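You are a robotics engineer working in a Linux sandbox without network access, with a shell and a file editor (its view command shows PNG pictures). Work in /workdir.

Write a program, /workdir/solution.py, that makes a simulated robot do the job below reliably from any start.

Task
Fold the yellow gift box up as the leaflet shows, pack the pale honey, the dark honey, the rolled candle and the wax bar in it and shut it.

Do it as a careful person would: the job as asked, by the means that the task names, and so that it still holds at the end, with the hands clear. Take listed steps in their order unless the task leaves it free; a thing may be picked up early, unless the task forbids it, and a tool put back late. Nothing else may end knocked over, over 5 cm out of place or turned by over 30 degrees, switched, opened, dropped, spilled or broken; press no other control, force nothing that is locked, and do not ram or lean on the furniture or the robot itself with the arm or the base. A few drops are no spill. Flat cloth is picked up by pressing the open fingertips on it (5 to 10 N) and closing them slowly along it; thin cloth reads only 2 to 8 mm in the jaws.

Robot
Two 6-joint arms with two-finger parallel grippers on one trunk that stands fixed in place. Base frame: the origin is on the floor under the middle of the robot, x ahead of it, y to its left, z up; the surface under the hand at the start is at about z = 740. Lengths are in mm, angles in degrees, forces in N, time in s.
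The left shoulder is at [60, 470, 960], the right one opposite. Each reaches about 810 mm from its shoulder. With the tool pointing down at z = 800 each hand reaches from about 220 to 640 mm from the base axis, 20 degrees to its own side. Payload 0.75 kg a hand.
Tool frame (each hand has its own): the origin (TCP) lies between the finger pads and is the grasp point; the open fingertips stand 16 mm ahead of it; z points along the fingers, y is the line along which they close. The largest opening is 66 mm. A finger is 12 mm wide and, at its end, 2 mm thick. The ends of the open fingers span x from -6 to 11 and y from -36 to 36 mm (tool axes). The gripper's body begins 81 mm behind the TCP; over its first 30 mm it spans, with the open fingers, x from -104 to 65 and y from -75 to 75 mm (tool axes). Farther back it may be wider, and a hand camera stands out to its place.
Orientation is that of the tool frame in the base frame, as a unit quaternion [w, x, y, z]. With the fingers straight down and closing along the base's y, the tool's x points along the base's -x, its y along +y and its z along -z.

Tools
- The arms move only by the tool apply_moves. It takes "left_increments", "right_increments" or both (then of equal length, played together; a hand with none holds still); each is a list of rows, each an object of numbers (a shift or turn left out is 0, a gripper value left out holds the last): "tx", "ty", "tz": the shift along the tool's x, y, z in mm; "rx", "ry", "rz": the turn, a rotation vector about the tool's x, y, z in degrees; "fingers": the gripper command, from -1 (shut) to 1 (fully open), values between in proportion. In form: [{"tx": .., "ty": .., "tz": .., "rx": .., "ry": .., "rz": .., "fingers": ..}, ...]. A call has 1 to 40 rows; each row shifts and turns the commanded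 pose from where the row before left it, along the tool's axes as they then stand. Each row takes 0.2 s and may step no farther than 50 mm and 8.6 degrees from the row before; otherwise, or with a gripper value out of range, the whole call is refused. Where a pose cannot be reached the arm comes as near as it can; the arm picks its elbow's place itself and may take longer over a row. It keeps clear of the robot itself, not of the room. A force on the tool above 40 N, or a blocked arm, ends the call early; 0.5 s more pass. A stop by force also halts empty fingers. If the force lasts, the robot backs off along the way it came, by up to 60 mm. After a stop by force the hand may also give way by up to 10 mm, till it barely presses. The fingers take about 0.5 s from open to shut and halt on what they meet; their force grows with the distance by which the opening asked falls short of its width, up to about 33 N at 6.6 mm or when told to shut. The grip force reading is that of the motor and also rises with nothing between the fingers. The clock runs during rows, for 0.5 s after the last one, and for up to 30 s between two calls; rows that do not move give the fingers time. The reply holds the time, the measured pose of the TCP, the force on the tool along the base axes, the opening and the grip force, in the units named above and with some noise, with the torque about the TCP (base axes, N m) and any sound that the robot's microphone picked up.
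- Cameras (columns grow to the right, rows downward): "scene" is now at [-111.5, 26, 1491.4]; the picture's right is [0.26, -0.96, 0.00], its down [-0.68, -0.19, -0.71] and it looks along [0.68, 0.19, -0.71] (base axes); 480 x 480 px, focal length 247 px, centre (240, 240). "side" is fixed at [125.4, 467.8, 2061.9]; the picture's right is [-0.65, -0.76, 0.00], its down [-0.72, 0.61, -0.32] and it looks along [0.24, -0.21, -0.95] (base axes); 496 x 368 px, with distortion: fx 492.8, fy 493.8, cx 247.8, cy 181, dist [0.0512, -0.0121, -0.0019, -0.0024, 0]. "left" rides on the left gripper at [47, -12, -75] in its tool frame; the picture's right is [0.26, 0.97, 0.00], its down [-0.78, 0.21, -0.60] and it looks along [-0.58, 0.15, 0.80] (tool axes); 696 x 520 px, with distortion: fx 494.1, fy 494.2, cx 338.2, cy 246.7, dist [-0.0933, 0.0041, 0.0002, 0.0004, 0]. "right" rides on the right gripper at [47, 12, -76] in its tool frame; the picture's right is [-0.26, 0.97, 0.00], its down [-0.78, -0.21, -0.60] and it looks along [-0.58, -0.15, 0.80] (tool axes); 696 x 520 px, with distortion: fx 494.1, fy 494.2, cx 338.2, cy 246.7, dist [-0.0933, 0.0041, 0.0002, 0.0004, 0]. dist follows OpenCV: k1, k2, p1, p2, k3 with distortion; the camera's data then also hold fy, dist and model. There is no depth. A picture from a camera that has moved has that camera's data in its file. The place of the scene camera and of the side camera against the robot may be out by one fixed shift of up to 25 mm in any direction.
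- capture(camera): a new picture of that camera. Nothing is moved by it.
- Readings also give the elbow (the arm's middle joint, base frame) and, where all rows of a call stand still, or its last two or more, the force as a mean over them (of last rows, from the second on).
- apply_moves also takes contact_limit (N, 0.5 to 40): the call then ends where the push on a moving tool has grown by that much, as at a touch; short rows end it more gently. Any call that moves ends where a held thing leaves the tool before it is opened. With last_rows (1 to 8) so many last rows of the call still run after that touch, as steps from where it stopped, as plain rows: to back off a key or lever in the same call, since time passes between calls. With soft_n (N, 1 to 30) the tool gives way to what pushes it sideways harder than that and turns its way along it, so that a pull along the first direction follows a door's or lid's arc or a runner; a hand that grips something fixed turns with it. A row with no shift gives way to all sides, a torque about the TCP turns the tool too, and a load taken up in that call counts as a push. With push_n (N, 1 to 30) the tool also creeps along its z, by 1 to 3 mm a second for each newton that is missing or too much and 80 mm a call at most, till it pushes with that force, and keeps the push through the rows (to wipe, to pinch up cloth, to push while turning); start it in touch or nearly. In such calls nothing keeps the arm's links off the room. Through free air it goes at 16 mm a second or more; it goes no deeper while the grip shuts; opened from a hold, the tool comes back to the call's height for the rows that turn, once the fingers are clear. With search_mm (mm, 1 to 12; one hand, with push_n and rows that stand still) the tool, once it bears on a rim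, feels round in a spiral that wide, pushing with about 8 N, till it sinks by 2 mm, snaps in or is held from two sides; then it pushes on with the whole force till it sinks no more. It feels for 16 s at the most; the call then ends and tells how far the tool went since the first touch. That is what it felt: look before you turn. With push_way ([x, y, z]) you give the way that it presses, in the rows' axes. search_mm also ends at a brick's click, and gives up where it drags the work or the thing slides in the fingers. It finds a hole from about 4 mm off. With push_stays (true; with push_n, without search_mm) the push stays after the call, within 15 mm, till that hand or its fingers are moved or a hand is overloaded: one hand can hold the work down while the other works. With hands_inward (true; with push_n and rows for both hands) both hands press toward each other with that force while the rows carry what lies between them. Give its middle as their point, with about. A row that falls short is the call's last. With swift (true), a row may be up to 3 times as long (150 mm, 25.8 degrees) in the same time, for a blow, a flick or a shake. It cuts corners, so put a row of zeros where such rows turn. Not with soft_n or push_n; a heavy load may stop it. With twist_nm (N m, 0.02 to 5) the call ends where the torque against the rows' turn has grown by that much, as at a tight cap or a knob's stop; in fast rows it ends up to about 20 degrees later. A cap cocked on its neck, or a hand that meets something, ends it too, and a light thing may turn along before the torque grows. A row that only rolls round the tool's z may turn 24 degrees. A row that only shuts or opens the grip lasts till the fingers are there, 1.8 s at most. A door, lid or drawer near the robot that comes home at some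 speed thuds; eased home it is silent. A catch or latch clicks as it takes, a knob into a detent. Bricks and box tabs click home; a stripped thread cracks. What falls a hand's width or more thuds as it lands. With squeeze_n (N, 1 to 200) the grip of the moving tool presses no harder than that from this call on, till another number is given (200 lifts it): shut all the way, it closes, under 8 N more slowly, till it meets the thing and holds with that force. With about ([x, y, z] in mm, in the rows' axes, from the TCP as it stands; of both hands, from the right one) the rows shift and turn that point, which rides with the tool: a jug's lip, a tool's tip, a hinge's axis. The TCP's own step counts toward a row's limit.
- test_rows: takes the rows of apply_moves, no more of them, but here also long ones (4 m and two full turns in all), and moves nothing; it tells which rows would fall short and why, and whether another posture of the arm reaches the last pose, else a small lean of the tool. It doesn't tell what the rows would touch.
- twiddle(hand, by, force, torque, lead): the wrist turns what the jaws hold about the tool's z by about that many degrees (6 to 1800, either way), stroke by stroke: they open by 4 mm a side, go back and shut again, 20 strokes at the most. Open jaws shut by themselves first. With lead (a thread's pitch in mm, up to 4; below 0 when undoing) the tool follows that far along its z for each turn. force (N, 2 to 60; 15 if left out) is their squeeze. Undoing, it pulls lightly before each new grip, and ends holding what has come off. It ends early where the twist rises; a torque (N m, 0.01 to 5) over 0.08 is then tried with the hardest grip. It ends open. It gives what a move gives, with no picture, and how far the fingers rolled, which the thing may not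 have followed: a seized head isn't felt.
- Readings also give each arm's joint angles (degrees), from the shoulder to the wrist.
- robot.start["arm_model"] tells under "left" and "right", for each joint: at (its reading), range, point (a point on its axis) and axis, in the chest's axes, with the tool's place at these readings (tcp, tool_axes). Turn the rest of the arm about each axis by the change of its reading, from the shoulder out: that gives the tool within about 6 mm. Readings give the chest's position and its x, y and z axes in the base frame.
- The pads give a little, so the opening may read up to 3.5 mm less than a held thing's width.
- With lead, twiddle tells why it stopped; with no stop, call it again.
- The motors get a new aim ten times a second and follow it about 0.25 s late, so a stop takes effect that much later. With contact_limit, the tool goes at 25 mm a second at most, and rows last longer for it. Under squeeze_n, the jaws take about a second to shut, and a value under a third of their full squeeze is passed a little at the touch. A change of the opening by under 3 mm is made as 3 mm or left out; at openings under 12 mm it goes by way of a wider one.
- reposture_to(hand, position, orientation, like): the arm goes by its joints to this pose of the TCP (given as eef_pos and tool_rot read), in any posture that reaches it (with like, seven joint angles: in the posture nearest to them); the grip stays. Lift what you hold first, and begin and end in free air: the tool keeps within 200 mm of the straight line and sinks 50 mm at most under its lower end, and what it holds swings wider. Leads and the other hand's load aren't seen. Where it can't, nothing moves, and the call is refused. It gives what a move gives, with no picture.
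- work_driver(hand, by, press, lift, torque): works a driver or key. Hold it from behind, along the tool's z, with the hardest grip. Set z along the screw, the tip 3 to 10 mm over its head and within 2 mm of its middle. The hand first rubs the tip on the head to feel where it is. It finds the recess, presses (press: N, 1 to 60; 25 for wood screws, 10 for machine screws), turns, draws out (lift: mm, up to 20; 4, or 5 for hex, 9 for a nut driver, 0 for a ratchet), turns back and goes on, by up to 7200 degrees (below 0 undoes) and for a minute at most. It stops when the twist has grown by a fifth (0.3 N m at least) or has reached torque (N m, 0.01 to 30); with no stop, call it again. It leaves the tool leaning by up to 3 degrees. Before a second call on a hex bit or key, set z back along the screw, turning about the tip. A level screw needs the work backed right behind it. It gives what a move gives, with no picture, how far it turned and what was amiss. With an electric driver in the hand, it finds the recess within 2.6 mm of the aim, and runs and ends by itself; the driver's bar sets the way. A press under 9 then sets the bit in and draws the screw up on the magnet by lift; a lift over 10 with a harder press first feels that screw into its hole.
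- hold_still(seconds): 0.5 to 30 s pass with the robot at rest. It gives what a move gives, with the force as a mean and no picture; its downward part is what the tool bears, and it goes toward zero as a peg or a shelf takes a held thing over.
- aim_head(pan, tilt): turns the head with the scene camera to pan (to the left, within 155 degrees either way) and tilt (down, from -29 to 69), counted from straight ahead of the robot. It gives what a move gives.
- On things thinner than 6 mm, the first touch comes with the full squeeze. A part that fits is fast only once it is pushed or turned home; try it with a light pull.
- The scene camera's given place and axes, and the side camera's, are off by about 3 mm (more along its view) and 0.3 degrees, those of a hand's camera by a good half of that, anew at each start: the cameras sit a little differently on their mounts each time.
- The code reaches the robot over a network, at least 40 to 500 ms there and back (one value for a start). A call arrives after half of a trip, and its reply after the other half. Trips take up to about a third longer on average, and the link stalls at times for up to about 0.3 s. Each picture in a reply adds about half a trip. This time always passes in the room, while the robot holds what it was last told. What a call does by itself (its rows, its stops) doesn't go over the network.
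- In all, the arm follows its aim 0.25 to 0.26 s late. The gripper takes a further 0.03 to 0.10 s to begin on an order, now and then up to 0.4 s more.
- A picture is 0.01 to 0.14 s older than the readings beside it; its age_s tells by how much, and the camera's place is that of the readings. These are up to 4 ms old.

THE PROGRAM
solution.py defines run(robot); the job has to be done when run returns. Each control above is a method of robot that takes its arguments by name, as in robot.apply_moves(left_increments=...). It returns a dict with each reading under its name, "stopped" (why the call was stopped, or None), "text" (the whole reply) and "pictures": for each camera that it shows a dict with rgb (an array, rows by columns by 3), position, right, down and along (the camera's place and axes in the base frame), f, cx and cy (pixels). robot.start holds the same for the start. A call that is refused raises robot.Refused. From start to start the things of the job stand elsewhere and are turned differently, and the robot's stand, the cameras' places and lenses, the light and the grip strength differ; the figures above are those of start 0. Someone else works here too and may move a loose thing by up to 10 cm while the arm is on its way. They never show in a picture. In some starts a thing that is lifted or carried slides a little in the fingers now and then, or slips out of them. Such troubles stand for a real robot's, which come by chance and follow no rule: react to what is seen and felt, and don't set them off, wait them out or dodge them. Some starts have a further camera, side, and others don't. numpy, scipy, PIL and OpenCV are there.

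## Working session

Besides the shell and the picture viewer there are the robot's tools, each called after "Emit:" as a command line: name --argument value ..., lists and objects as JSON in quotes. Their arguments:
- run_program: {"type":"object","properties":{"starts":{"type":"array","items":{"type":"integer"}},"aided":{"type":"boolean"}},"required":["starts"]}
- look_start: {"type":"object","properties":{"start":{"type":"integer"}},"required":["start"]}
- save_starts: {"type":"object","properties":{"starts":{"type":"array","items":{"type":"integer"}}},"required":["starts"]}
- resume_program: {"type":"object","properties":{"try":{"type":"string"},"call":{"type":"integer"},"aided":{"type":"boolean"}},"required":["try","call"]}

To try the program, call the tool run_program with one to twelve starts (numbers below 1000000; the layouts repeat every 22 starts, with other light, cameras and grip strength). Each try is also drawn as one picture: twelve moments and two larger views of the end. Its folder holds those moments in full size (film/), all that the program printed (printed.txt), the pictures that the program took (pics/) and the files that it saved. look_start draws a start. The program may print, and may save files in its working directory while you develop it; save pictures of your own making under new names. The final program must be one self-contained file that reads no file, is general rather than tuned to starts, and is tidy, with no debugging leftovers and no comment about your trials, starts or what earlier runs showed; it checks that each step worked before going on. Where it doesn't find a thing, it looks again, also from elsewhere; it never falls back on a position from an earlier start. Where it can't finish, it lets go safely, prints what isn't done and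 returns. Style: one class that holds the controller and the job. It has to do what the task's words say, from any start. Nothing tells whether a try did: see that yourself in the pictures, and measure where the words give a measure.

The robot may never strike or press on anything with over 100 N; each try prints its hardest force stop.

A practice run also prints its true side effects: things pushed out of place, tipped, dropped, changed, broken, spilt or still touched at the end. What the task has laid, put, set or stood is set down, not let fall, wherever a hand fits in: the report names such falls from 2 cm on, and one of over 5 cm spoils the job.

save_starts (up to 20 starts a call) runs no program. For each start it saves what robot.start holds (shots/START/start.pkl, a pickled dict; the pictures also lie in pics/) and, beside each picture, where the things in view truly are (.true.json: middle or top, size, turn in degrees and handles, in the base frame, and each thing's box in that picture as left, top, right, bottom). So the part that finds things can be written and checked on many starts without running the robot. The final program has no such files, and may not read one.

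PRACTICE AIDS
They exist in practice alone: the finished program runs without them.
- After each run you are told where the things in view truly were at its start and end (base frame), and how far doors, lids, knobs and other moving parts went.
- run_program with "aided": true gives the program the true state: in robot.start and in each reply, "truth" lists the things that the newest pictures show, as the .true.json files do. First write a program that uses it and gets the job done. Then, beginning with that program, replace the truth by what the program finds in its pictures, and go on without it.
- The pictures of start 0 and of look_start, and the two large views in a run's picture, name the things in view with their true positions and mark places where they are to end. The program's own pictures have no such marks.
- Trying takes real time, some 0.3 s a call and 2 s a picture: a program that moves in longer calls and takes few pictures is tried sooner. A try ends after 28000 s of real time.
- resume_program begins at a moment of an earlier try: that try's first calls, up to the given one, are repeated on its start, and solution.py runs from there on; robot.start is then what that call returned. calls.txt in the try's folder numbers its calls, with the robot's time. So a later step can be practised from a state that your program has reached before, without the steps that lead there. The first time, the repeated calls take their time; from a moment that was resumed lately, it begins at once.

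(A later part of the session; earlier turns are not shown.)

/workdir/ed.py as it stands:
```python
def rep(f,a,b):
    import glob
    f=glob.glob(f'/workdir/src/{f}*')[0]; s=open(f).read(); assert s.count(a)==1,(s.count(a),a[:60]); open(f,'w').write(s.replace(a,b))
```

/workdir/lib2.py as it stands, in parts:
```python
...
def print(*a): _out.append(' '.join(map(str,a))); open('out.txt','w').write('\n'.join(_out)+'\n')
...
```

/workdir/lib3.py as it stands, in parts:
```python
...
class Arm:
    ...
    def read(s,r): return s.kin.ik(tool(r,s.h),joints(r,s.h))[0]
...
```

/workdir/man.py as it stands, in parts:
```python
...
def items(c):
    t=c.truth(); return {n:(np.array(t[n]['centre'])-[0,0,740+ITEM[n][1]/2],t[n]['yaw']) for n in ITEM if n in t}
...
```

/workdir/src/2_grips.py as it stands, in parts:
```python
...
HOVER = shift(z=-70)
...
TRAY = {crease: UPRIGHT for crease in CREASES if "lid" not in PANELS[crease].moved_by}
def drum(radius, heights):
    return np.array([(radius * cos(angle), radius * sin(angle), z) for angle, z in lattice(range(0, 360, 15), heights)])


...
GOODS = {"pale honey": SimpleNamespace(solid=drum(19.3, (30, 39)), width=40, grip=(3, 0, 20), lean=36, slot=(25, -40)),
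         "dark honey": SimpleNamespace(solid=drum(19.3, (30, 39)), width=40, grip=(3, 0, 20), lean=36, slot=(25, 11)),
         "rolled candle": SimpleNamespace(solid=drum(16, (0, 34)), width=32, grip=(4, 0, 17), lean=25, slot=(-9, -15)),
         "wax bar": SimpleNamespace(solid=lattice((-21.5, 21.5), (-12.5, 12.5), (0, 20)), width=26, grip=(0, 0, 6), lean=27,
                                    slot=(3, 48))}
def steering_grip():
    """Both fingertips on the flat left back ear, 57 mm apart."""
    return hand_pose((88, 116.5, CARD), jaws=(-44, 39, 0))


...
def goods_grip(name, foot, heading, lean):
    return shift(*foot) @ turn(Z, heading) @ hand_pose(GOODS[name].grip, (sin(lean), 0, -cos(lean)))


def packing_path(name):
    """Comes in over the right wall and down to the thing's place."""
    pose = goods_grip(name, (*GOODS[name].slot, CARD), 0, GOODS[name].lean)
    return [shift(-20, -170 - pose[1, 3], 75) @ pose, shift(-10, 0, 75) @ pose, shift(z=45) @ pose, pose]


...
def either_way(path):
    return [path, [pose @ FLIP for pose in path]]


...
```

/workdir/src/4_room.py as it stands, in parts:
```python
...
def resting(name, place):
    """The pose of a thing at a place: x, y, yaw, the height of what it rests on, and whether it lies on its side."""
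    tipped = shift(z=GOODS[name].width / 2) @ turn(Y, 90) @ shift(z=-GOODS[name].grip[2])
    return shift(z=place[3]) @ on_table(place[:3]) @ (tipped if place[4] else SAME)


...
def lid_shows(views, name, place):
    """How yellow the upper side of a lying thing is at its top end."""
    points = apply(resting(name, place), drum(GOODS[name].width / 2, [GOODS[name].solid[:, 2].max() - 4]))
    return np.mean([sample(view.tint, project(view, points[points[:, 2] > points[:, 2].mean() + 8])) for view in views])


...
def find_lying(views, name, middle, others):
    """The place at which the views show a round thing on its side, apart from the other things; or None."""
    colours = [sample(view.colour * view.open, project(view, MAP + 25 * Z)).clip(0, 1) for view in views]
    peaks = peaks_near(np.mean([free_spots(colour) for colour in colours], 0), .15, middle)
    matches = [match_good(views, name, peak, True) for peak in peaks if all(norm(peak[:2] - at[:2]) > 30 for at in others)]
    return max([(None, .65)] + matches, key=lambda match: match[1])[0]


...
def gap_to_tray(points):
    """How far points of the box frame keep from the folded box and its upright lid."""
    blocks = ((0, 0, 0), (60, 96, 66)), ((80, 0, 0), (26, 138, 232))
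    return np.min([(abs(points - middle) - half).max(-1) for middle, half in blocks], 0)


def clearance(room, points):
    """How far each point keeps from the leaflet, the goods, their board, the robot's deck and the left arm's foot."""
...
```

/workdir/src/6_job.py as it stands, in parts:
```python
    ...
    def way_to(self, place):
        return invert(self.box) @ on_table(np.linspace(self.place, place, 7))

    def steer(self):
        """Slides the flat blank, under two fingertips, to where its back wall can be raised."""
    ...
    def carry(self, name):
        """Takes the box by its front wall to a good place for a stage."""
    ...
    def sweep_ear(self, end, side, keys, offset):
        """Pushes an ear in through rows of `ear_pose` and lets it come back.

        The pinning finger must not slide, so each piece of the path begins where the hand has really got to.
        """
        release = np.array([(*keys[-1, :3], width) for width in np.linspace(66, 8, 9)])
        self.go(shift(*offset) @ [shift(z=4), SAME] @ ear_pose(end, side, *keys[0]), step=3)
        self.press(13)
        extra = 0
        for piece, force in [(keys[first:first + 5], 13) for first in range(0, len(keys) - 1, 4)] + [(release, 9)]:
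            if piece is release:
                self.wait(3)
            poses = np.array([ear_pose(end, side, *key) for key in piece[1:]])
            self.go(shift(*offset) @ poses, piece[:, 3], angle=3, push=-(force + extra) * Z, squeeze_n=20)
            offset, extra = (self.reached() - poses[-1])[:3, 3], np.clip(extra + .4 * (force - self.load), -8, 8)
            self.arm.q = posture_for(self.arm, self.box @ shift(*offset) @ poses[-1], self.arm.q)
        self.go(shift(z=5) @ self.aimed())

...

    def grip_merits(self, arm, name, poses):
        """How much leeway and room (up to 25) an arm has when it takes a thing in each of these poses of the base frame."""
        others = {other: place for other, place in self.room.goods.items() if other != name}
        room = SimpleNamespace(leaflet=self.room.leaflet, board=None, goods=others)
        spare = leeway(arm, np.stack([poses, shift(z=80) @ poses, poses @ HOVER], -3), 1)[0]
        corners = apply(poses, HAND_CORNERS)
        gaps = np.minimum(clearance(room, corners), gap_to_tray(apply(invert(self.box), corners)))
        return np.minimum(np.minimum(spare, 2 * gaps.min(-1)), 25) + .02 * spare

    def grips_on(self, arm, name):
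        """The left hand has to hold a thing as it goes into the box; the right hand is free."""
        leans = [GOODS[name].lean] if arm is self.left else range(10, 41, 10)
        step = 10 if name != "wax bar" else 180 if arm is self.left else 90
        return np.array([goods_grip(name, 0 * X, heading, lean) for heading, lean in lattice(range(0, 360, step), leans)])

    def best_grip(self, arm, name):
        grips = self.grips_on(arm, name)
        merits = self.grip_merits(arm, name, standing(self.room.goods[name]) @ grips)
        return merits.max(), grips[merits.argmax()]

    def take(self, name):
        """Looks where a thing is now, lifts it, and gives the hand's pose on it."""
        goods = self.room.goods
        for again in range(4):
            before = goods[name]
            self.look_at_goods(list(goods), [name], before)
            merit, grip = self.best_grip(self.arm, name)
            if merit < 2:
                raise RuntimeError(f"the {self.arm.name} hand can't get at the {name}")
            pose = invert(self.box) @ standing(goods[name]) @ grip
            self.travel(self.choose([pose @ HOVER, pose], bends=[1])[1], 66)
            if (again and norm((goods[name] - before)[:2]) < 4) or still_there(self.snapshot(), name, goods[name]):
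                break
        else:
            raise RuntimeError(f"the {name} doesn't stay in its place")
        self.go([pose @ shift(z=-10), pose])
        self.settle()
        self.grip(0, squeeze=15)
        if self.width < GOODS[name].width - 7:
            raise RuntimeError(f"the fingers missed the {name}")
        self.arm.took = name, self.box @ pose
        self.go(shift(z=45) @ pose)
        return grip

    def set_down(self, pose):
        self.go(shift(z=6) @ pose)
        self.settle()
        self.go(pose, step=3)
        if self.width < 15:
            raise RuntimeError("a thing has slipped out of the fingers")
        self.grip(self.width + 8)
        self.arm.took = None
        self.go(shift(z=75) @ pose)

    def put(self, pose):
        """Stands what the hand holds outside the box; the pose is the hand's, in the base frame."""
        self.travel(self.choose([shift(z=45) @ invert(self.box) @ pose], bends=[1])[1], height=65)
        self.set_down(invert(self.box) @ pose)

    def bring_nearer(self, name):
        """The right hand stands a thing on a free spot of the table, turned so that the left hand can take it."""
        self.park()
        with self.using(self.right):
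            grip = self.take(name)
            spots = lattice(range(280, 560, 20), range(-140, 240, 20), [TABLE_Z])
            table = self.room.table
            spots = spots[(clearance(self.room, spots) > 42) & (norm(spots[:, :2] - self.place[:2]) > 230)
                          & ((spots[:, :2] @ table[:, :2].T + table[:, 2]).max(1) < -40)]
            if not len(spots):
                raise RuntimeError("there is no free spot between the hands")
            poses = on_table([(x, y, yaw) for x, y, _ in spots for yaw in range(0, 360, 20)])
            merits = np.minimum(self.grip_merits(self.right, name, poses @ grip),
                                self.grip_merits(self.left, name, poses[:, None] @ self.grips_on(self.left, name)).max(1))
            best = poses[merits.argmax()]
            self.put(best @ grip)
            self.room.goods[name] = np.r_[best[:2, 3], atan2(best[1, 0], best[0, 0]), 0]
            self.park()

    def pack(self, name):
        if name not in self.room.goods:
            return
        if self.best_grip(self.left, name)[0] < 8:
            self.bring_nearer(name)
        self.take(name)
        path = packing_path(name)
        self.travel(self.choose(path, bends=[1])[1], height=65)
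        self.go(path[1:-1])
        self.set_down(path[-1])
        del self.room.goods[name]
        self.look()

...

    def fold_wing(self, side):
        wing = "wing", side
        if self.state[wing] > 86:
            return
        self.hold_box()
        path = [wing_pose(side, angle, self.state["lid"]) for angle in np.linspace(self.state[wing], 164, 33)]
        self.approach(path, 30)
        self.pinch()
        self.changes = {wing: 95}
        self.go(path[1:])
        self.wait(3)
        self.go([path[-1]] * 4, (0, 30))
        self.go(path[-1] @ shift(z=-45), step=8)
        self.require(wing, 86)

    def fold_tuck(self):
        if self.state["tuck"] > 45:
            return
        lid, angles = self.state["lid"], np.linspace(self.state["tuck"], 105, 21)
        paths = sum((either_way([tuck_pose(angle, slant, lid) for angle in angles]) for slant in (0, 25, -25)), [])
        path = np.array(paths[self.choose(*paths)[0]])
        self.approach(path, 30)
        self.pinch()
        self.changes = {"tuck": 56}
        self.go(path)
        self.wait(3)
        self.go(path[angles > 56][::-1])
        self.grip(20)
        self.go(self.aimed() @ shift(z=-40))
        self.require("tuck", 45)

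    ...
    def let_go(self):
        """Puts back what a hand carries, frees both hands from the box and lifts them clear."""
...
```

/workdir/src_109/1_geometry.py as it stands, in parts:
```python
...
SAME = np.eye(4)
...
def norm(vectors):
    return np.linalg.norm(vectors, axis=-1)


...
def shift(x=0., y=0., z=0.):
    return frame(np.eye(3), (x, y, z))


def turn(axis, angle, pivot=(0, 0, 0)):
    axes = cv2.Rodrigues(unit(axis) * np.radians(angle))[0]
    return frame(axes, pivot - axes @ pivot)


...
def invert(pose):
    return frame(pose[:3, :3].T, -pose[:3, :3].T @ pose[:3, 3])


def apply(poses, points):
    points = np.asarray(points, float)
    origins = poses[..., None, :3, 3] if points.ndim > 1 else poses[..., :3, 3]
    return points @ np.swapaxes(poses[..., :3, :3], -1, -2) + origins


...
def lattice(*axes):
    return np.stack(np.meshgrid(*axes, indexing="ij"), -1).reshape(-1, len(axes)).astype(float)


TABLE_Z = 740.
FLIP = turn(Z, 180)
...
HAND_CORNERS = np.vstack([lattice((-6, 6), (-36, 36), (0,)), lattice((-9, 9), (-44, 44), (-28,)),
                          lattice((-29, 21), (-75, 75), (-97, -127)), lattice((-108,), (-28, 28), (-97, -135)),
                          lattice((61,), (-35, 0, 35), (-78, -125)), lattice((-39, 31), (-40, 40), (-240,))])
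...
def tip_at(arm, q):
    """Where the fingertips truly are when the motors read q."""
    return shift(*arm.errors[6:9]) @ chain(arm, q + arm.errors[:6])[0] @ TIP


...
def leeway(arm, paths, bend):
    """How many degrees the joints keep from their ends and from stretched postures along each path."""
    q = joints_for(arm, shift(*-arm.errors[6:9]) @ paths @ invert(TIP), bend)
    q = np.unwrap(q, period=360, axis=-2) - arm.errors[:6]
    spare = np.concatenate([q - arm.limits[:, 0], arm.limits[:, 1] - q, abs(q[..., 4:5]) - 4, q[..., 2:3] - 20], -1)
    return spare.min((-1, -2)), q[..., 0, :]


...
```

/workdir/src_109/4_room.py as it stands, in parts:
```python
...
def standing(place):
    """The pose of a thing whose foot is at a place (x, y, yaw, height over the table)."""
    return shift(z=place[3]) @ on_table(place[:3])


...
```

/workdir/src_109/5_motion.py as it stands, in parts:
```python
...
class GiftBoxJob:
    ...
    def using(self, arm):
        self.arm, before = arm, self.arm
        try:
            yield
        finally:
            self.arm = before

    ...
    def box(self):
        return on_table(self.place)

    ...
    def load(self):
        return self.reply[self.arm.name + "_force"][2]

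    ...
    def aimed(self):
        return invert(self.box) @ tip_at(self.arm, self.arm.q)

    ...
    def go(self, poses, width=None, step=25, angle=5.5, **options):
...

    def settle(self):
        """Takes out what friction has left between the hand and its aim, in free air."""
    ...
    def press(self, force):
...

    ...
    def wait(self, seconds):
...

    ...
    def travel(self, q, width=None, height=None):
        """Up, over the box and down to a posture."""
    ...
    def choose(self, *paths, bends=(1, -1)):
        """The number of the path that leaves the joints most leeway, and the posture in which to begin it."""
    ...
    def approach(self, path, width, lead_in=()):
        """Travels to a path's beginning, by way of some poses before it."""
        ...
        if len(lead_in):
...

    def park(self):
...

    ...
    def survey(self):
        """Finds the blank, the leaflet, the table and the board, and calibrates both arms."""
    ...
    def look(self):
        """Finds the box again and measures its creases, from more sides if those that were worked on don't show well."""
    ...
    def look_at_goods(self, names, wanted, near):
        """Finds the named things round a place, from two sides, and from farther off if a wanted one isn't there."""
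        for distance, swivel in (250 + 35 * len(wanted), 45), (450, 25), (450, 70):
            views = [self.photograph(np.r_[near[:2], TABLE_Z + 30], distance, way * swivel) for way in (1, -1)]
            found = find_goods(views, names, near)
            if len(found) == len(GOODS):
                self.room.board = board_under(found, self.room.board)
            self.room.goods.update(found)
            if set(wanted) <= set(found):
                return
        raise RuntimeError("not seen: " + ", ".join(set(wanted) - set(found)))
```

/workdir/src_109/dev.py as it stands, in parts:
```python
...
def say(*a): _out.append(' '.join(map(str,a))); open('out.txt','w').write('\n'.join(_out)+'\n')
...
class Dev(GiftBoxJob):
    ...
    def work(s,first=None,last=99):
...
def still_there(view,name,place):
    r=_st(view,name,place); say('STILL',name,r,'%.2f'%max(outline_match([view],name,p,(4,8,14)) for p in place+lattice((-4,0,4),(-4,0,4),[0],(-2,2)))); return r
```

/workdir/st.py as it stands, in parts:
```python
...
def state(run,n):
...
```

```bash
cd /workdir; cat > e2.py <<'E'
from ed import rep
rep(4,'''    return max([(None, .65)] + matches, key=lambda match: match[1])[0]
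''','''    return max([(None, .6)] + [match for match in matches if lid_shows(views, name, match[0]) > .25], key=lambda match: match[1])[0]
''')
rep(4,', .15, middle)',', .2, middle)')
rep(5,'''            self.room.goods.update(found)
''','''            for name in set(wanted) - set(found) - {"wax bar"} if len(wanted) == 1 else ():
                place = find_lying(views, name, near, found.values())
                found.update({} if place is None else {name: place})
            self.room.goods.update(found)
''')
rep(6,'''        others = {other: place for other, place in self.room.goods.items() if other != name}
        room = SimpleNamespace(leaflet=self.room.leaflet, board=None, goods=others)
        spare = leeway(arm, np.stack([poses, shift(z=80) @ poses, poses @ HOVER], -3), 1)[0]
        corners = apply(poses, HAND_CORNERS)
        gaps = np.minimum(clearance(room, corners), gap_to_tray(apply(invert(self.box), corners)))
        return np.minimum(np.minimum(spare, 2 * gaps.min(-1)), 25) + .02 * spare

    def grips_on(self, arm, name):
        """The left hand has to hold a thing as it goes into the box; the right hand is free."""
        leans = [GOODS[name].lean] if arm is self.left else range(10, 41, 10)
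        step = 10 if name != "wax bar" else 180 if arm is self.left else 90
        return np.array([goods_grip(name, 0 * X, heading, lean) for heading, lean in lattice(range(0, 360, step), leans)])

    def best_grip(self, arm, name):
        grips = self.grips_on(arm, name)
        merits = self.grip_merits(arm, name, standing(self.room.goods[name]) @ grips)
        return merits.max(), grips[merits.argmax()]
''','''        spare = leeway(arm, np.stack([poses, shift(z=80) @ poses, poses @ HOVER], -3), 1)[0]
        return np.minimum(np.minimum(spare, 2 * self.gaps(name, apply(poses, HAND_CORNERS))), 25) + .02 * spare

    def grips_on(self, arm, name, lying):
        """The left hand holds a standing thing as it goes into the box. A lying one is held so that it can be stood up."""
        if lying:
            return np.array([goods_grip(name, 0 * X, 0, 52), goods_grip(name, 0 * X, 0, 42) @ FLIP])
        leans = [GOODS[name].lean] if arm is self.left else range(10, 41, 10)
        step = 10 if name != "wax bar" else 180 if arm is self.left else 90
        return np.array([goods_grip(name, 0 * X, heading, lean) for heading, lean in lattice(range(0, 360, step), leans)])

    def best_grip(self, arm, name):
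        """A grip and its merit. A lying thing that can't be stood up from there is gripped from above, to be turned round."""
        place = self.room.goods[name]
        grips = self.grips_on(arm, name, place[4])
        merits = self.grip_merits(arm, name, resting(name, place) @ grips)
        if place[4] and merits.max() < 4:
            grips = goods_grip(name, 0 * X, 0, 90) @ [SAME, FLIP]
            merits = np.minimum(self.grip_merits(arm, name, resting(name, place) @ grips), 4)
        return merits.max(), grips[merits.argmax()]
''')
rep(6,'''    def grip_merits(self, arm, name, poses):''','''    def gaps(self, name, points):
        """How far each set of points of the base frame keeps from everything but the named thing and the board."""
        others = {other: place for other, place in self.room.goods.items() if other != name}
        room = SimpleNamespace(leaflet=self.room.leaflet, board=None, goods=others)
        return np.minimum(clearance(room, points), gap_to_tray(apply(invert(self.box), points))).min(-1)

    def grip_merits(self, arm, name, poses):''')
rep(6,'standing(goods[name]) @ grip','resting(name, goods[name]) @ grip')
rep(6,'''        self.go(shift(z=45) @ pose)
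        return grip
''','''        return grip

    def convey(self, goal):
        """Carries a thing to a pose, low over the table but well clear of all that stands on its way."""
        arm = self.arm
        name = arm.took[0]
        way = np.array([tip_at(arm, q) for q in np.linspace(arm.q, self.choose([goal], bends=[1])[1], 25)])
        ends, heights = way[[0, -1], 2, 3], np.arange(28, 90, 4) + TABLE_Z + GOODS[name].grip[2]
        for pose in way:
            points = np.vstack([apply(pose, HAND_CORNERS[8:]), pose[:3, 3] + drum(24, [-GOODS[name].grip[2]])])
            gaps = self.gaps(name, points + np.multiply.outer(heights - pose[2, 3], Z)[:, None])
            pose[2, 3] = heights[np.argmax(np.minimum(gaps, 32) - .1 * heights)]
        self.go([*invert(self.box) @ way, goal], step=30, angle=7)
''')
rep(6,'ends, heights = way[[0, -1], 2, 3], np','heights = np')
rep(6,'''        self.go(shift(z=6) @ pose)
        self.settle()
        self.go(pose, step=3)
''','''        self.go(shift(z=6) @ pose)
        self.settle()
        self.go(pose, step=3)
''')
rep(6,'''        self.travel(self.choose([shift(z=45) @ invert(self.box) @ pose], bends=[1])[1], height=65)
''','''        self.convey(shift(z=20) @ invert(self.box) @ pose)
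''')
s=open('src/6_job.py').read()
a=s.index('    def bring_nearer'); b=s.index('        self.go(path[1:-1])\n        self.set_down(path[-1])')
s=s[:a]+'''    def present(self, name):
        """Sets a thing on a free spot of the table, upright if it can, and turned so that the left hand can take it."""
        self.park()
        with self.using(max((self.right, self.left), key=lambda arm: self.best_grip(arm, name)[0])):
            grip = self.take(name)
            lying = abs(grip[2, 2]) < .1
            spots, table = lattice(range(280, 560, 20), range(-140, 240, 20), [TABLE_Z]), self.room.table
            spots = spots[(clearance(self.room, spots) > 42) & (norm(spots[:, :2] - self.place[:2]) > 230)]
            if not len(spots):
                raise RuntimeError("there is no free spot between the hands")
            places = np.array([(x, y, yaw, 0, lying) for x, y, _ in spots for yaw in range(0, 360, 20)])
            poses = np.array([resting(name, place) for place in places])
            inside = -(places[:, :2] @ table[:, :2].T + table[:, 2]).max(1)
            merits = [self.grip_merits(self.arm, name, poses @ grip), (inside - 30) / 3,
                      self.grip_merits(self.left, name, poses[:, None] @ self.grips_on(self.left, name, lying)).max(1)]
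            best = np.min(merits, 0).argmax()
            self.put(poses[best] @ grip)
            self.room.goods[name] = places[best]
            self.park()

    def pack(self, name):
        if name not in self.room.goods:
            return
        for _ in range(3):
            if self.room.goods[name][4] or self.best_grip(self.left, name)[0] < 8:
                self.present(name)
        self.take(name)
        path = packing_path(name)
        self.choose(path, bends=[1])
        self.convey(path[0])
'''+s[b:]
open('src/6_job.py','w').write(s)
rep(6,'''        self.wait(3)
        self.go([path[-1]] * 4, (0, 30))
''','''        self.state["tuck"] = -15
        self.wait(3)
        self.go([path[-1]] * 4, (0, 30))
''')
rep(6,'''    def fold_wing(self, side):
''','''    def fold_wing(self, side):
        """Folds a wing nearly flat on the lid; the hand's body bends the tuck flap back a little."""
''')
rep(6,'''        path = np.array(paths[self.choose(*paths)[0]])
        self.approach(path, 30)
''','''        path = np.array(paths[self.choose(*paths)[0]])
        self.approach(path, 50)
''')
E
python3 e2.py; grep -n "standing(" src/*.py *.py | head; cat dry.py dryjob.txt
```

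```text
e1.py:14:rep(4,'def standing(place):','def resting(name, place):')
e1.py:18:        hull = cv2.convexHull(project(view, apply(standing(place), GOODS[name].solid)).astype(np.float32))[:, 0]
e1.py:40:    clear = [view for view in views if sample(view.open, project(view, apply(standing(place), GOODS[name].solid))).mean() > .8]
e1.py:65:rep(4,'apply(standing(place), drum(18','apply(resting("pale honey", place), drum(18')
e2.py:27:        merits = self.grip_merits(arm, name, standing(self.room.goods[name]) @ grips)
e2.py:57:rep(6,'standing(goods[name]) @ grip','resting(name, goods[name]) @ grip')
solution.py:794:def standing(place):
solution.py:803:        hull = cv2.convexHull(project(view, apply(standing(place), GOODS[name].solid)).astype(np.float32))[:, 0]
solution.py:823:    clear = [view for view in views if sample(view.open, project(view, apply(standing(place), GOODS[name].solid))).mean() > .8]
solution.py:837:    points = apply(standing(place), drum(18, (14, 18, 22, 26)))
import sys,pickle,os,runpy,json,glob
from lib3 import *
class Refused(Exception): pass
g=runpy.run_path('/workdir/solution.py')
class Mock:
    Refused=Refused; seen=0
    def __init__(s,n):
        s.start=pickle.load(open(f'/workdir/shots/{n}/start.pkl','rb')); s.st=dict(s.start); s.k={h:Kin(s.start,h) for h in('left','right')}
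        s.c={h:tool(s.start,h) for h in s.k}; s.n=0; s.lay=n
        s.st['truth']=s.start['truth']=[t for f in glob.glob(f'/workdir/shots/{n}/pics/*.true.json') for t in json.load(open(f))['things']]; s.st['text']=''
    def apply_moves(s,**k):
        s.n+=1; s.st['clock']+=.8
        for h in s.k:
            for i,r in enumerate(k.get(h+'_increments',[])):
                t=[r.get(a,0) for a in('tx','ty','tz')]; w=[r.get(a,0) for a in('rx','ry','rz')]; s.st['clock']+=.2
                if np.linalg.norm(t)>50 or np.linalg.norm(w)>8.6: print('STEP',s.n,h,i,t,w)
                s.c[h]=s.c[h]@T(rv(w),t); q,e=s.k[h].ik(s.c[h],joints(s.st,h)); s.st[h+'_joint angles']=list(np.insert(q,2,0))
                if e>0 and s.n!=s.seen: s.seen=s.n; print('REACH',s.lay,s.n,h,i,q,round(e),[f.name for f in __import__('traceback').extract_stack()][-9:-4])
                if 'fingers' in r: s.st[h+'_gripper_width']=max(2,33*(1+r['fingers']))
            M=s.c[h]; s.st[h+'_eef_pos']=list(M[:3,3]); s.st[h+'_tool_rot']=list(np.roll(Rot.from_matrix(M[:3,:3]).as_quat(),1))
        return dict(s.st)
    def reposture_to(s,hand,position,orientation,like):
        s.n+=1; s.st['clock']+=3; M=s.c[hand]=T(qR(orientation),position); s.st[hand+'_joint angles']=like; s.st[hand+'_eef_pos']=position; s.st[hand+'_tool_rot']=orientation; return dict(s.st)
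    def __getattr__(s,a):
        def f(**k): s.n+=1; s.st['clock']+=k.get('seconds',0)+.4; return dict(s.st)
        return f
os.makedirs('/tmp/dry',exist_ok=True); os.chdir('/tmp/dry')
for n in eval(sys.argv[1]) if len(sys.argv)>1 else [0]:
    m=Mock(n); g['_out'].clear(); g['run'](m); print(n,'ok',m.n,round(m.st['clock']),*[l for l in g['_out'] if l.startswith(('HALT','DRY'))],end='; ')
class Dry(Dev):
    def survey(s):
        r=pickle.load(open('/workdir/data/rooms.pkl','rb'))[s.robot.r.lay]; s.truth(); s.low=(99,); s.pl=[]
        s.state.update(zip(STATE,r['box'])); s.room.leaflet=r['leaflet']; s.room.table=r['table']
        s.room.goods={k:np.r_[s.things[k]['centre'][:2],s.things[k]['yaw'],8] for k in GOODS if k in s.things}; s.room.board=board_under(s.room.goods,np.r_[np.mean(list(s.room.goods.values()),0)[:2],0]) if not r['board'] else np.r_[r['board']['centre'][:2],r['board']['yaw']]
        for a in s.right,s.left:
            with s.using(a): s.park()
        with s.using(s.right): s.look_at_goods(0,list(GOODS),s.room.board); s.park()
    def snapshot(s): pass
    def reached(s): return s.aimed()
    def save(s,tag=''): pass
    def look(s): s.photograph(apply(s.box,(0,0,20)),390); s.state=s.expected; s.changes={}
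    def look_at_goods(s,n,w,near): [s.photograph(np.r_[near[:2],770],250+35*len(w),a) for a in(45,-45)]
    def rep(s,tag=''): s.clicked=True
    @property
    def width(s): return 38 if s.arm.fingers<-.9 and {'take','set_down'}&{f.name for f in traceback.extract_stack()} else super().width
    def better_place(s,name,grips):
        p=super().better_place(name,grips); s.pl.append('%.0f,%.0f,%.0f'%tuple(p) if (p!=s.place).any() else 'm%.0f|'%s.merits(STAGES[name],p[None])[0]); return p
    def bring_nearer(s,n): super().bring_nearer(n); s.pl.append('R'+n[0])
    def play(s,ps,*a,**k):
        r=SimpleNamespace(leaflet=s.room.leaflet,board=None,goods={})
        P=np.vstack([apply(tip_at(s.arm,q),HAND_CORNERS) for q in ps]); P=P[(P[:,0]>200)|(P[:,2]<950)]; c=clearance(r,P); s.low=min(s.low,(round(c.min()),s.done,P[c.argmin()].astype(int).tolist(),[f.name for f in traceback.extract_stack()][-4:-1])); super().play(ps,*a,**k)
def say(*a): _out.append(' '.join(map(str,a)))
still_there=lambda *a:True
def job(robot):
    j=Dry(robot)
    try: j.work()
    finally: say('DRY',' '.join(j.pl),j.low,*[l for l in _out if l.startswith('FAIL')][:2],'\n')
```

```bash
cd /workdir; sed -i "s/s.things\[k\]\['yaw'\],8\]/s.things[k]['yaw'],8,0]/; s/def bring_nearer(s,n): super().bring_nearer(n)/def present(s,n): super().present(n)/" dryjob.txt; sed -i 's/\[0\],(-2,2))/[0],(-2,2),[0])/' src/dev.py
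cat dryjob.txt > dry2.txt; cat >> dry2.txt <<'E'
def job(robot):
    j=Dry(robot); j.survey(); j.state.update(TRAY); j.carry('packing'); g0=dict(j.room.goods); rng=np.random.default_rng(robot.lay)
    for i in range(8):
        j.room.goods=dict(g0); del j.room.goods['pale honey']; del j.room.goods['dark honey']
        while True:
            p=np.r_[g0['dark honey'][:2]+(apply(j.box,(0,-170,0))[:2]-g0['dark honey'][:2])*rng.random()+rng.normal(0,30,2),rng.random()*360,0,1]
            if j.gaps('x',np.array([[*p[:2],745]]))>22: break
        j.room.goods['dark honey']=p; j.pl=[]
        try: j.pack('dark honey'); r=len(j.pl)
        except RuntimeError as e: r=str(e),j.gaps('dark honey',np.array([[*p[:2],745]])).round()
        say('DRY',p[:3].round(),r,'\n')
E
./mk < dry2.txt; time python3 dry.py "[0,3,7,16]"
```

```text
0 ok 262 785 DRY [416.  40.   6.] 2 
 DRY [433.  94. 263.] 1 
 DRY [381. -16.   1.] 2 
 DRY [416.  27.  63.] 2 
 DRY [413.  77. 152.] 1 
 DRY [ 454. -117.  233.] 1 
 DRY [422.  -6. 353.] 2 
 DRY [427.   0. 140.] 1 
; 3 ok 227 651 DRY [297. -65. 210.] 2 
 DRY [ 368. -136.   58.] 2 
 DRY [489.  98. 186.] 1 
 DRY [362. -20. 344.] ("the right hand can't get at the dark honey", np.float64(27.0)) 
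 DRY [418. -83. 113.] 1 
 DRY [410. 190. 278.] 1 
 DRY [ 403. -119.  238.] 1 
 DRY [412. 145. 107.] 2 
; 7 ok 291 890 DRY [440.   9.  81.] 2 
 DRY [404. -31. 296.] 1 
 DRY [411.  59. 100.] 2 
 DRY [407. -41. 199.] 1 
 DRY [414.  18. 356.] 2 
 DRY [428. -84.  16.] 2 
 DRY [ 431. -150.  330.] 2 
 DRY [435. -28.  89.] 2 
; 16 ok 152 474 DRY [529.  51. 125.] ("the right hand can't get at the dark honey", np.float64(81.0)) 
 DRY [494.  48. 289.] ("the right hand can't get at the dark honey", np.float64(60.0)) 
 DRY [519. -66. 249.] 1 
 DRY [512. 129.  59.] 2 
 DRY [518. -77. 108.] 1 
 DRY [517.  15. 139.] 1 
 DRY [483.  94. 209.] 1 
 DRY [498. -60. 289.] ("the right hand can't get at the dark honey", np.float64(28.0)) 
; 
real	0m23.519s
user	0m22.493s
sys	0m1.213s
```

```bash
cd /workdir; python3 - <<'E'
from ed import rep
rep(6,'''            grips = goods_grip(name, 0 * X, 0, 90) @ [SAME, FLIP]
''','''            grips = np.vstack(either_way([goods_grip(name, 0 * X, *way) for way in lattice((0, -15, 15), (90, 65, 115))]))
''')
rep(6,'np.minimum(self.grip_merits(arm, name, resting(name, place) @ grips), 4)','self.grip_merits(arm, name, resting(name, place) @ grips)\n            merits = np.minimum(merits, 2 + merits / 13)')
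rep(6,'abs(grip[2, 2]) < .1','abs(grip[2, 2]) < .5')
E
./mk < dry2.txt; python3 dry.py "[3,16]" | grep hand; ./mk < dryjob.txt; python3 dry.py "[1,7,16]"
```

```text
 DRY [362. -20. 344.] ("the right hand can't get at the dark honey", np.float64(27.0)) 
1 ok 419 1089 DRY 430,295,22 m30| 455,305,2 430,350,-18 m29| 440,350,-12 m30| 430,335,-20 m28| 425,270,10 m30| Rp Rr Rw 385,255,12 m30| 445,275,26 m30| (30, 3, [178, 490, 917], ['raise_wall', 'approach', 'go']) 
; 7 ok 406 1051 DRY 365,280,6 m30| 420,280,-8 420,325,-22 m29| 440,325,-12 m30| 430,335,-20 m28| 420,270,10 m30| Rr Rw 385,255,12 m30| 445,270,26 m30| (29, 5, [213, 156, 852], ['fold_ear', 'approach', 'go']) 
; 16 ok 419 1095 DRY 370,250,34 m30| 465,275,4 420,325,-22 m29| 440,325,-12 m30| 430,335,-20 m27| 420,270,10 m30| Rp Rd Rw 385,255,12 m30| 445,270,26 m30| (20, 2, [204, 409, 836], ['g', 'raise_wall', 'go']) 
; 
```

```bash
cd /workdir; ./mk <<'E'
ATTEMPTS=3
def job(robot):
    c=robot.start['clock']
    run,n,first,last=min([(861,'109_start7',404,21,23),(945,'109_start16',438,21,23),(1207,'109_start12',553,30,99)],key=lambda o:abs(o[0]-c))[1:]
    j=Dev(robot,run,n); j.room.goods={k:np.r_[v,0] for k,v in j.room.goods.items()}
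    if n==438: j.let_go(); j.look()
    if n==553: j.state['tuck']=-15
    j.work(first,last)
E
```

```text
(no output)
```

Emit:
resume_program --try "109_start16" --call 438 --aided true

```text
start 16: the program ran to its end; ended at 1075 s after 57 calls; force stops 0; side effects: none; picture: runs/110_start16/film.png
truly, at the start (base frame, mm): yellow gift box middle [364.0, 250.0, 741.0], turned -49.0 degrees; pale honey middle [561.0, -34.0, 767.0], turned -94.0 degrees; yellow gift box inside top [367.0, 253.0, 743.0], turned -49.0 degrees; dark honey middle [555.0, -114.0, 767.0], turned -94.0 degrees; rolled candle middle [461.0, -27.0, 765.0], turned -94.0 degrees; wax bar middle [455.0, -106.0, 758.0], turned -4.0 degrees; yellow gift box back wall middle [431.0, 308.0, 741.0], turned to -0.0 degrees (shut 90.0, open 0.0); yellow gift box left back ear middle [354.0, 394.0, 741.0], turned to 0.0 degrees (shut 90.0, open 0.0); yellow gift box right back ear middle [504.0, 219.0, 741.0], turned to 0.0 degrees (shut 90.0, open 0.0); yellow gift box left outer wall middle [282.0, 345.0, 741.0], turned to -0.0 degrees (shut 90.0, open 0.0); yellow gift box lid middle [496.0, 364.0, 741.0], turned to -0.0 degrees (shut 90.0, open 0.0); honey gift fittings board middle [508.0, -70.0, 744.0], turned -94.0 degrees; yellow gift box front wall middle [297.0, 193.0, 741.0], turned to 0.0 degrees (shut 90.0, open 0.0); yellow gift box right outer wall middle [445.0, 155.0, 741.0], turned to -0.0 degrees (shut 90.0, open 0.0); yellow gift box left wall top middle [259.0, 371.0, 741.0], turned to 0.0 degrees (shut 90.0, open 0.0); yellow gift box left lid wing middle [428.0, 444.0, 741.0], turned to 0.0 degrees (shut 90.0, open 0.0)
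truly, at the end (base frame, mm): yellow gift box middle [446.0, 333.0, 741.0], turned -67.0 degrees; pale honey middle [488.0, 309.0, 762.0], turned 151.0 degrees; yellow gift box inside top [450.0, 335.0, 743.0], turned -67.0 degrees; dark honey middle [465.0, 216.0, 759.0], turned 65.0 degrees; rolled candle middle [461.0, -27.0, 765.0], turned -94.0 degrees; wax bar middle [455.0, -106.0, 758.0], turned -4.0 degrees; yellow gift box tuck flap middle [500.0, 356.0, 942.0], turned to -0.0 degrees (shut 90.0, open 0.0); yellow gift box right lid wing middle [541.0, 259.0, 860.0], turned to -0.9 degrees (shut 90.0, open 0.0); yellow gift box right wall top middle [482.0, 250.0, 805.0], turned to 84.0 degrees (shut 90.0, open 0.0); yellow gift box lid middle [499.0, 356.0, 859.0], turned to 0.0 degrees (shut 90.0, open 0.0); yellow gift box right front ear middle [452.0, 238.0, 772.0], turned to 89.5 degrees (shut 90.0, open 0.0); yellow gift box right outer wall middle [483.0, 247.0, 773.0], turned to 89.6 degrees (shut 90.0, open 0.0); yellow gift box right inner wall middle [480.0, 254.0, 774.0], turned to 95.3 degrees (shut 90.0, open 0.0); yellow gift box front wall middle [394.0, 311.0, 773.0], turned to 89.3 degrees (shut 90.0, open 0.0); yellow gift box right back ear middle [511.0, 263.0, 772.0], turned to 89.5 degrees (shut 90.0, open 0.0); yellow gift box left lid wing middle [458.0, 452.0, 860.0], turned to 0.4 degrees (shut 90.0, open 0.0)
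truly, parts that move: yellow gift box back wall turns from 90 (shut) to 0 (open) degrees: -0 at the start, -0 to 147.8 on the way, 89.5 at the end; yellow gift box left back ear turns from 90 (shut) to 0 (open) degrees: 0 at the start, -25.5 to 129 on the way, 89.5 at the end; yellow gift box right back ear turns from 90 (shut) to 0 (open) degrees: 0 at the start, -12.9 to 133 on the way, 89.5 at the end; yellow gift box left outer wall turns from 90 (shut) to 0 (open) degrees: -0 at the start, -0 to 90.4 on the way, 89.6 at the end; yellow gift box lid turns from 90 (shut) to 0 (open) degrees: -0 at the start, -0.3 to 0.2 on the way, 0 at the end; yellow gift box front wall turns from 90 (shut) to 0 (open) degrees: 0 at the start, -0.1 to 147.7 on the way, 89.3 at the end; yellow gift box right outer wall turns from 90 (shut) to 0 (open) degrees: -0 at the start, -0 to 90.4 on the way, 89.6 at the end; yellow gift box left wall top turns from 90 (shut) to 0 (open) degrees: 0 at the start, 0 to 97.2 on the way, 82.9 at the end
```

```bash
cd /workdir; ./keep 110; ./lg 110 16 0 520 settle | sed 's/ box.*//' | head -70
```

```text
439 convey [-213 -255 40] e [245.4 78.1 3.6] F [-2 3 2] w 38.0
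440 set_down [-213 -255 26] e [249.8 83.2 21.4] F [-2 3 0] w 38.0
443 set_down [-213 -255 20] e [216. 146.9 31.2] F [2 -6 -2] w 38.2
444 grip [-213 -255 20] e [215.4 147. 30.5] F [-1 3 1] w 46.2
445 set_down [-213 -255 95] e [244.1 138.9 81.8] F [0 2 -4] w 46.2
446 travel [-213 -255 303] e [242.6 12.7 236.4] F [-2 10 -4] w 46.2
447 reposture [-213 -255 303] e [202.8 471.1 -4.5] F [8 -2 2] w 46.2
448 travel [-15 218 300] e [1.3 -0.5 1.5] F [6 -2 2] w 66.0
449 travel [-307 -676 300] e [1.7 0.5 -3. ] F [8 -2 4] w 66.0
450 travel [-107 89 279] e [1.3 0.1 0.1] F [6 -4 3] w 66.0
LOOK 1 [450.7 331.5 23. ] d [4.6 -1.5 0.2] lwt=89/83 liw=89/96
#451 step21 pack['dark honey'] t=974
452 travel [-308 -202 196] e [2.9 0. -1.3] F [1 -2 4] w 66.0
454 travel [-200 -192 196] e [-0.1 -1.3 -1.5] F [-2 12 -2] w 66.0
456 travel [-324 -124 345] e [-0.5 0. 1.5] F [1 -2 -3] w 66.0
458 travel [-200 -112 345] e [1.3 -3. 0.3] F [-1 1 0] w 66.0
460 travel [-398 -160 332] e [0.2 -2.7 -3.2] F [1 -1 3] w 66.0
462 travel [-122 -134 332] e [0.3 -0.7 -0.4] F [-3 5 -3] w 66.0
GOODS left dark [319.2 2.8 9. 0. 0. ] d[-145.8 -213.2]
FAIL pack ('dark honey',) not seen: dark honey
464 travel [-14 200 300] e [-0.8 -0.1 0. ] F [7 -2 3] w 66.0
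465 travel [-382 -665 300] e [1.2 0.6 -2.7] F [4 -2 -1] w 66.0
466 travel [-105 91 279] e [1.9 -0.6 0.8] F [6 -5 3] w 66.0
LOOK 1 [450.4 331.8 23. ] d [4.3 -1.2 0.2] lwt=89/83 liw=89/96
PLACE packing [450.4 331.8 23. ] -> [450.4 331.8 23. ] [30. 30.]
468 travel [-308 -202 196] e [0.2 -0.4 -0.7] F [0 -2 4] w 66.0
470 travel [-200 -193 196] e [-0.3 -1.1 -1.9] F [-1 6 -1] w 66.0
472 travel [-324 -124 345] e [0.2 -2.2 1.2] F [1 -2 -4] w 66.0
474 travel [-200 -113 345] e [-1.2 -3.7 -1.2] F [-2 6 -2] w 66.0
476 travel [-398 -160 332] e [-0.9 -1.4 -3.4] F [1 -3 4] w 66.0
478 travel [-122 -135 332] e [-0.5 -1.1 -0.3] F [-1 2 -2] w 66.0
GOODS left dark [319.2 2.8 9. 0. 0. ] d[-145.8 -213.2]
FAIL pack ('dark honey',) not seen: dark honey
480 travel [-13 199 300] e [2.2 0.5 0.7] F [7 -3 4] w 66.0
481 travel [-381 -666 300] e [1.1 0.6 -2.7] F [4 -2 0] w 66.0
482 travel [-105 91 279] e [-3.1 -0.5 2.8] F [6 -4 4] w 66.0
LOOK 1 [451.1 331.6 23. ] d [5. -1.4 0.1] lwt=89/83 liw=89/96
PLACE packing [451.1 331.6 23. ] -> [451.1 331.6 23. ] [30. 30.]
484 travel [-308 -202 196] e [0.3 -2.4 -1.7] F [0 -3 4] w 66.0
486 travel [-200 -193 196] e [0.7 -1.9 -2.5] F [0 -5 4] w 66.0
488 travel [-324 -124 345] e [0.3 1.3 1. ] F [1 1 -6] w 66.0
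490 travel [-200 -112 345] e [0.5 -1.1 -2.5] F [-3 9 -5] w 66.0
492 travel [-398 -160 332] e [0.5 -1.5 -3.9] F [2 3 0] w 66.0
494 travel [-122 -134 332] e [1.5 -2.2 -0.3] F [0 0 2] w 66.0
GOODS left dark [319.2 2.8 9. 0. 0. ] d[-145.8 -213.2]
FAIL pack ('dark honey',) not seen: dark honey
HALT not seen: dark honey
```

```bash
cd /workdir; cat > slip.txt <<'E'
ATTEMPTS=4
class Slip(Dev):
    dropped=()
    def convey(s,goal):
        name=s.arm.took[0]
        if name in s.dropped or name=='wax bar' and s.arm is s.right: return super().convey(goal)
        s.dropped+=(name,); super().convey(shift(-30,-90 if s.arm is s.left else 0,75-goal[2,3])@goal)
        p=s.aimed(); s.go(turn(p[:3,1],45,p[:3,3])@p if s.arm is s.right else turn(p[:3,1],-50,p[:3,3])@p); s.grip(60); s.grip(0); s.arm.in_step=False
        raise RuntimeError('test drop')
def job(robot):
    j=Slip(robot); j.work(0,0)
    for _ in range(2):
        paths=[j.way_to(np.array([425,275,10]))@g for g in (steering_grip(),steering_grip()@FLIP)]
        try: path=paths[j.choose(*paths)[0]]; break
        except RuntimeError: j.steer()
    j.approach([shift(z=6)@path[0],*path],57); j.go(path[0],step=2); j.press(18); j.go(path[1:],step=8,angle=2,push=-18*Z); j.go([shift(z=6)@path[-1],shift(z=40)@path[-1]],step=10); j.state.update(x=425,y=275,yaw=10); j.look()
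    j.carry=print
    j.save=lambda tag='':tag and say('#',j.robot.n,tag)
    j.work(20,23)
E
./mk < slip.txt; python3 -c "
import pickle
for k,r in pickle.load(open('data/rooms.pkl','rb')).items(): print(k,[round(x) for x in r['box']],r['board'] and r['board']['centre'][:2],end='; ')"
```

```text
Traceback (most recent call last):
  File "<string>", line 3, in <module>
    for k,r in pickle.load(open('data/rooms.pkl','rb')).items(): print(k,[round(x) for x in r['box']],r['board'] and r['board']['centre'][:2],end='; ')
               ^^^^^^^^^^^^^^^^^^^^^^^^^^^^^^^^^^^^^^^^^^^^^^
AttributeError: 'list' object has no attribute 'items'
```

```bash
cd /workdir; python3 -c "
import pickle
for k,r in enumerate(pickle.load(open('data/rooms.pkl','rb'))): print(k,[round(x) for x in r['box']],r['board'] and [round(x) for x in r['board']['centre'][:2]],end='; ')"
```

```text
0 [401, 294, -14] [474, -84]; 1 [454, 288, 20] [551, -37]; 2 [405, 415, -25] None; 3 [286, 341, -4] [372, -36]; 4 [367, 288, 13] [405, -93]; 5 [292, 275, 13] None; 6 [331, 348, 0] None; 7 [424, 284, -22] [443, -144]; 8 [294, 208, -14] [324, -162]; 9 [430, 183, 39] [439, -135]; 10 [414, 263, 7] [350, -168]; 11 [353, 105, -23] [316, -238]; 12 [378, 288, -29] None; 13 [350, 410, 0] None; 14 [303, 407, 17] [374, 50]; 15 [251, 295, -4] None; 16 [364, 250, 41] [508, -70]; 17 [380, 300, 6] None; 18 [402, 237, 21] None; 19 [265, 337, 17] None; 
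```

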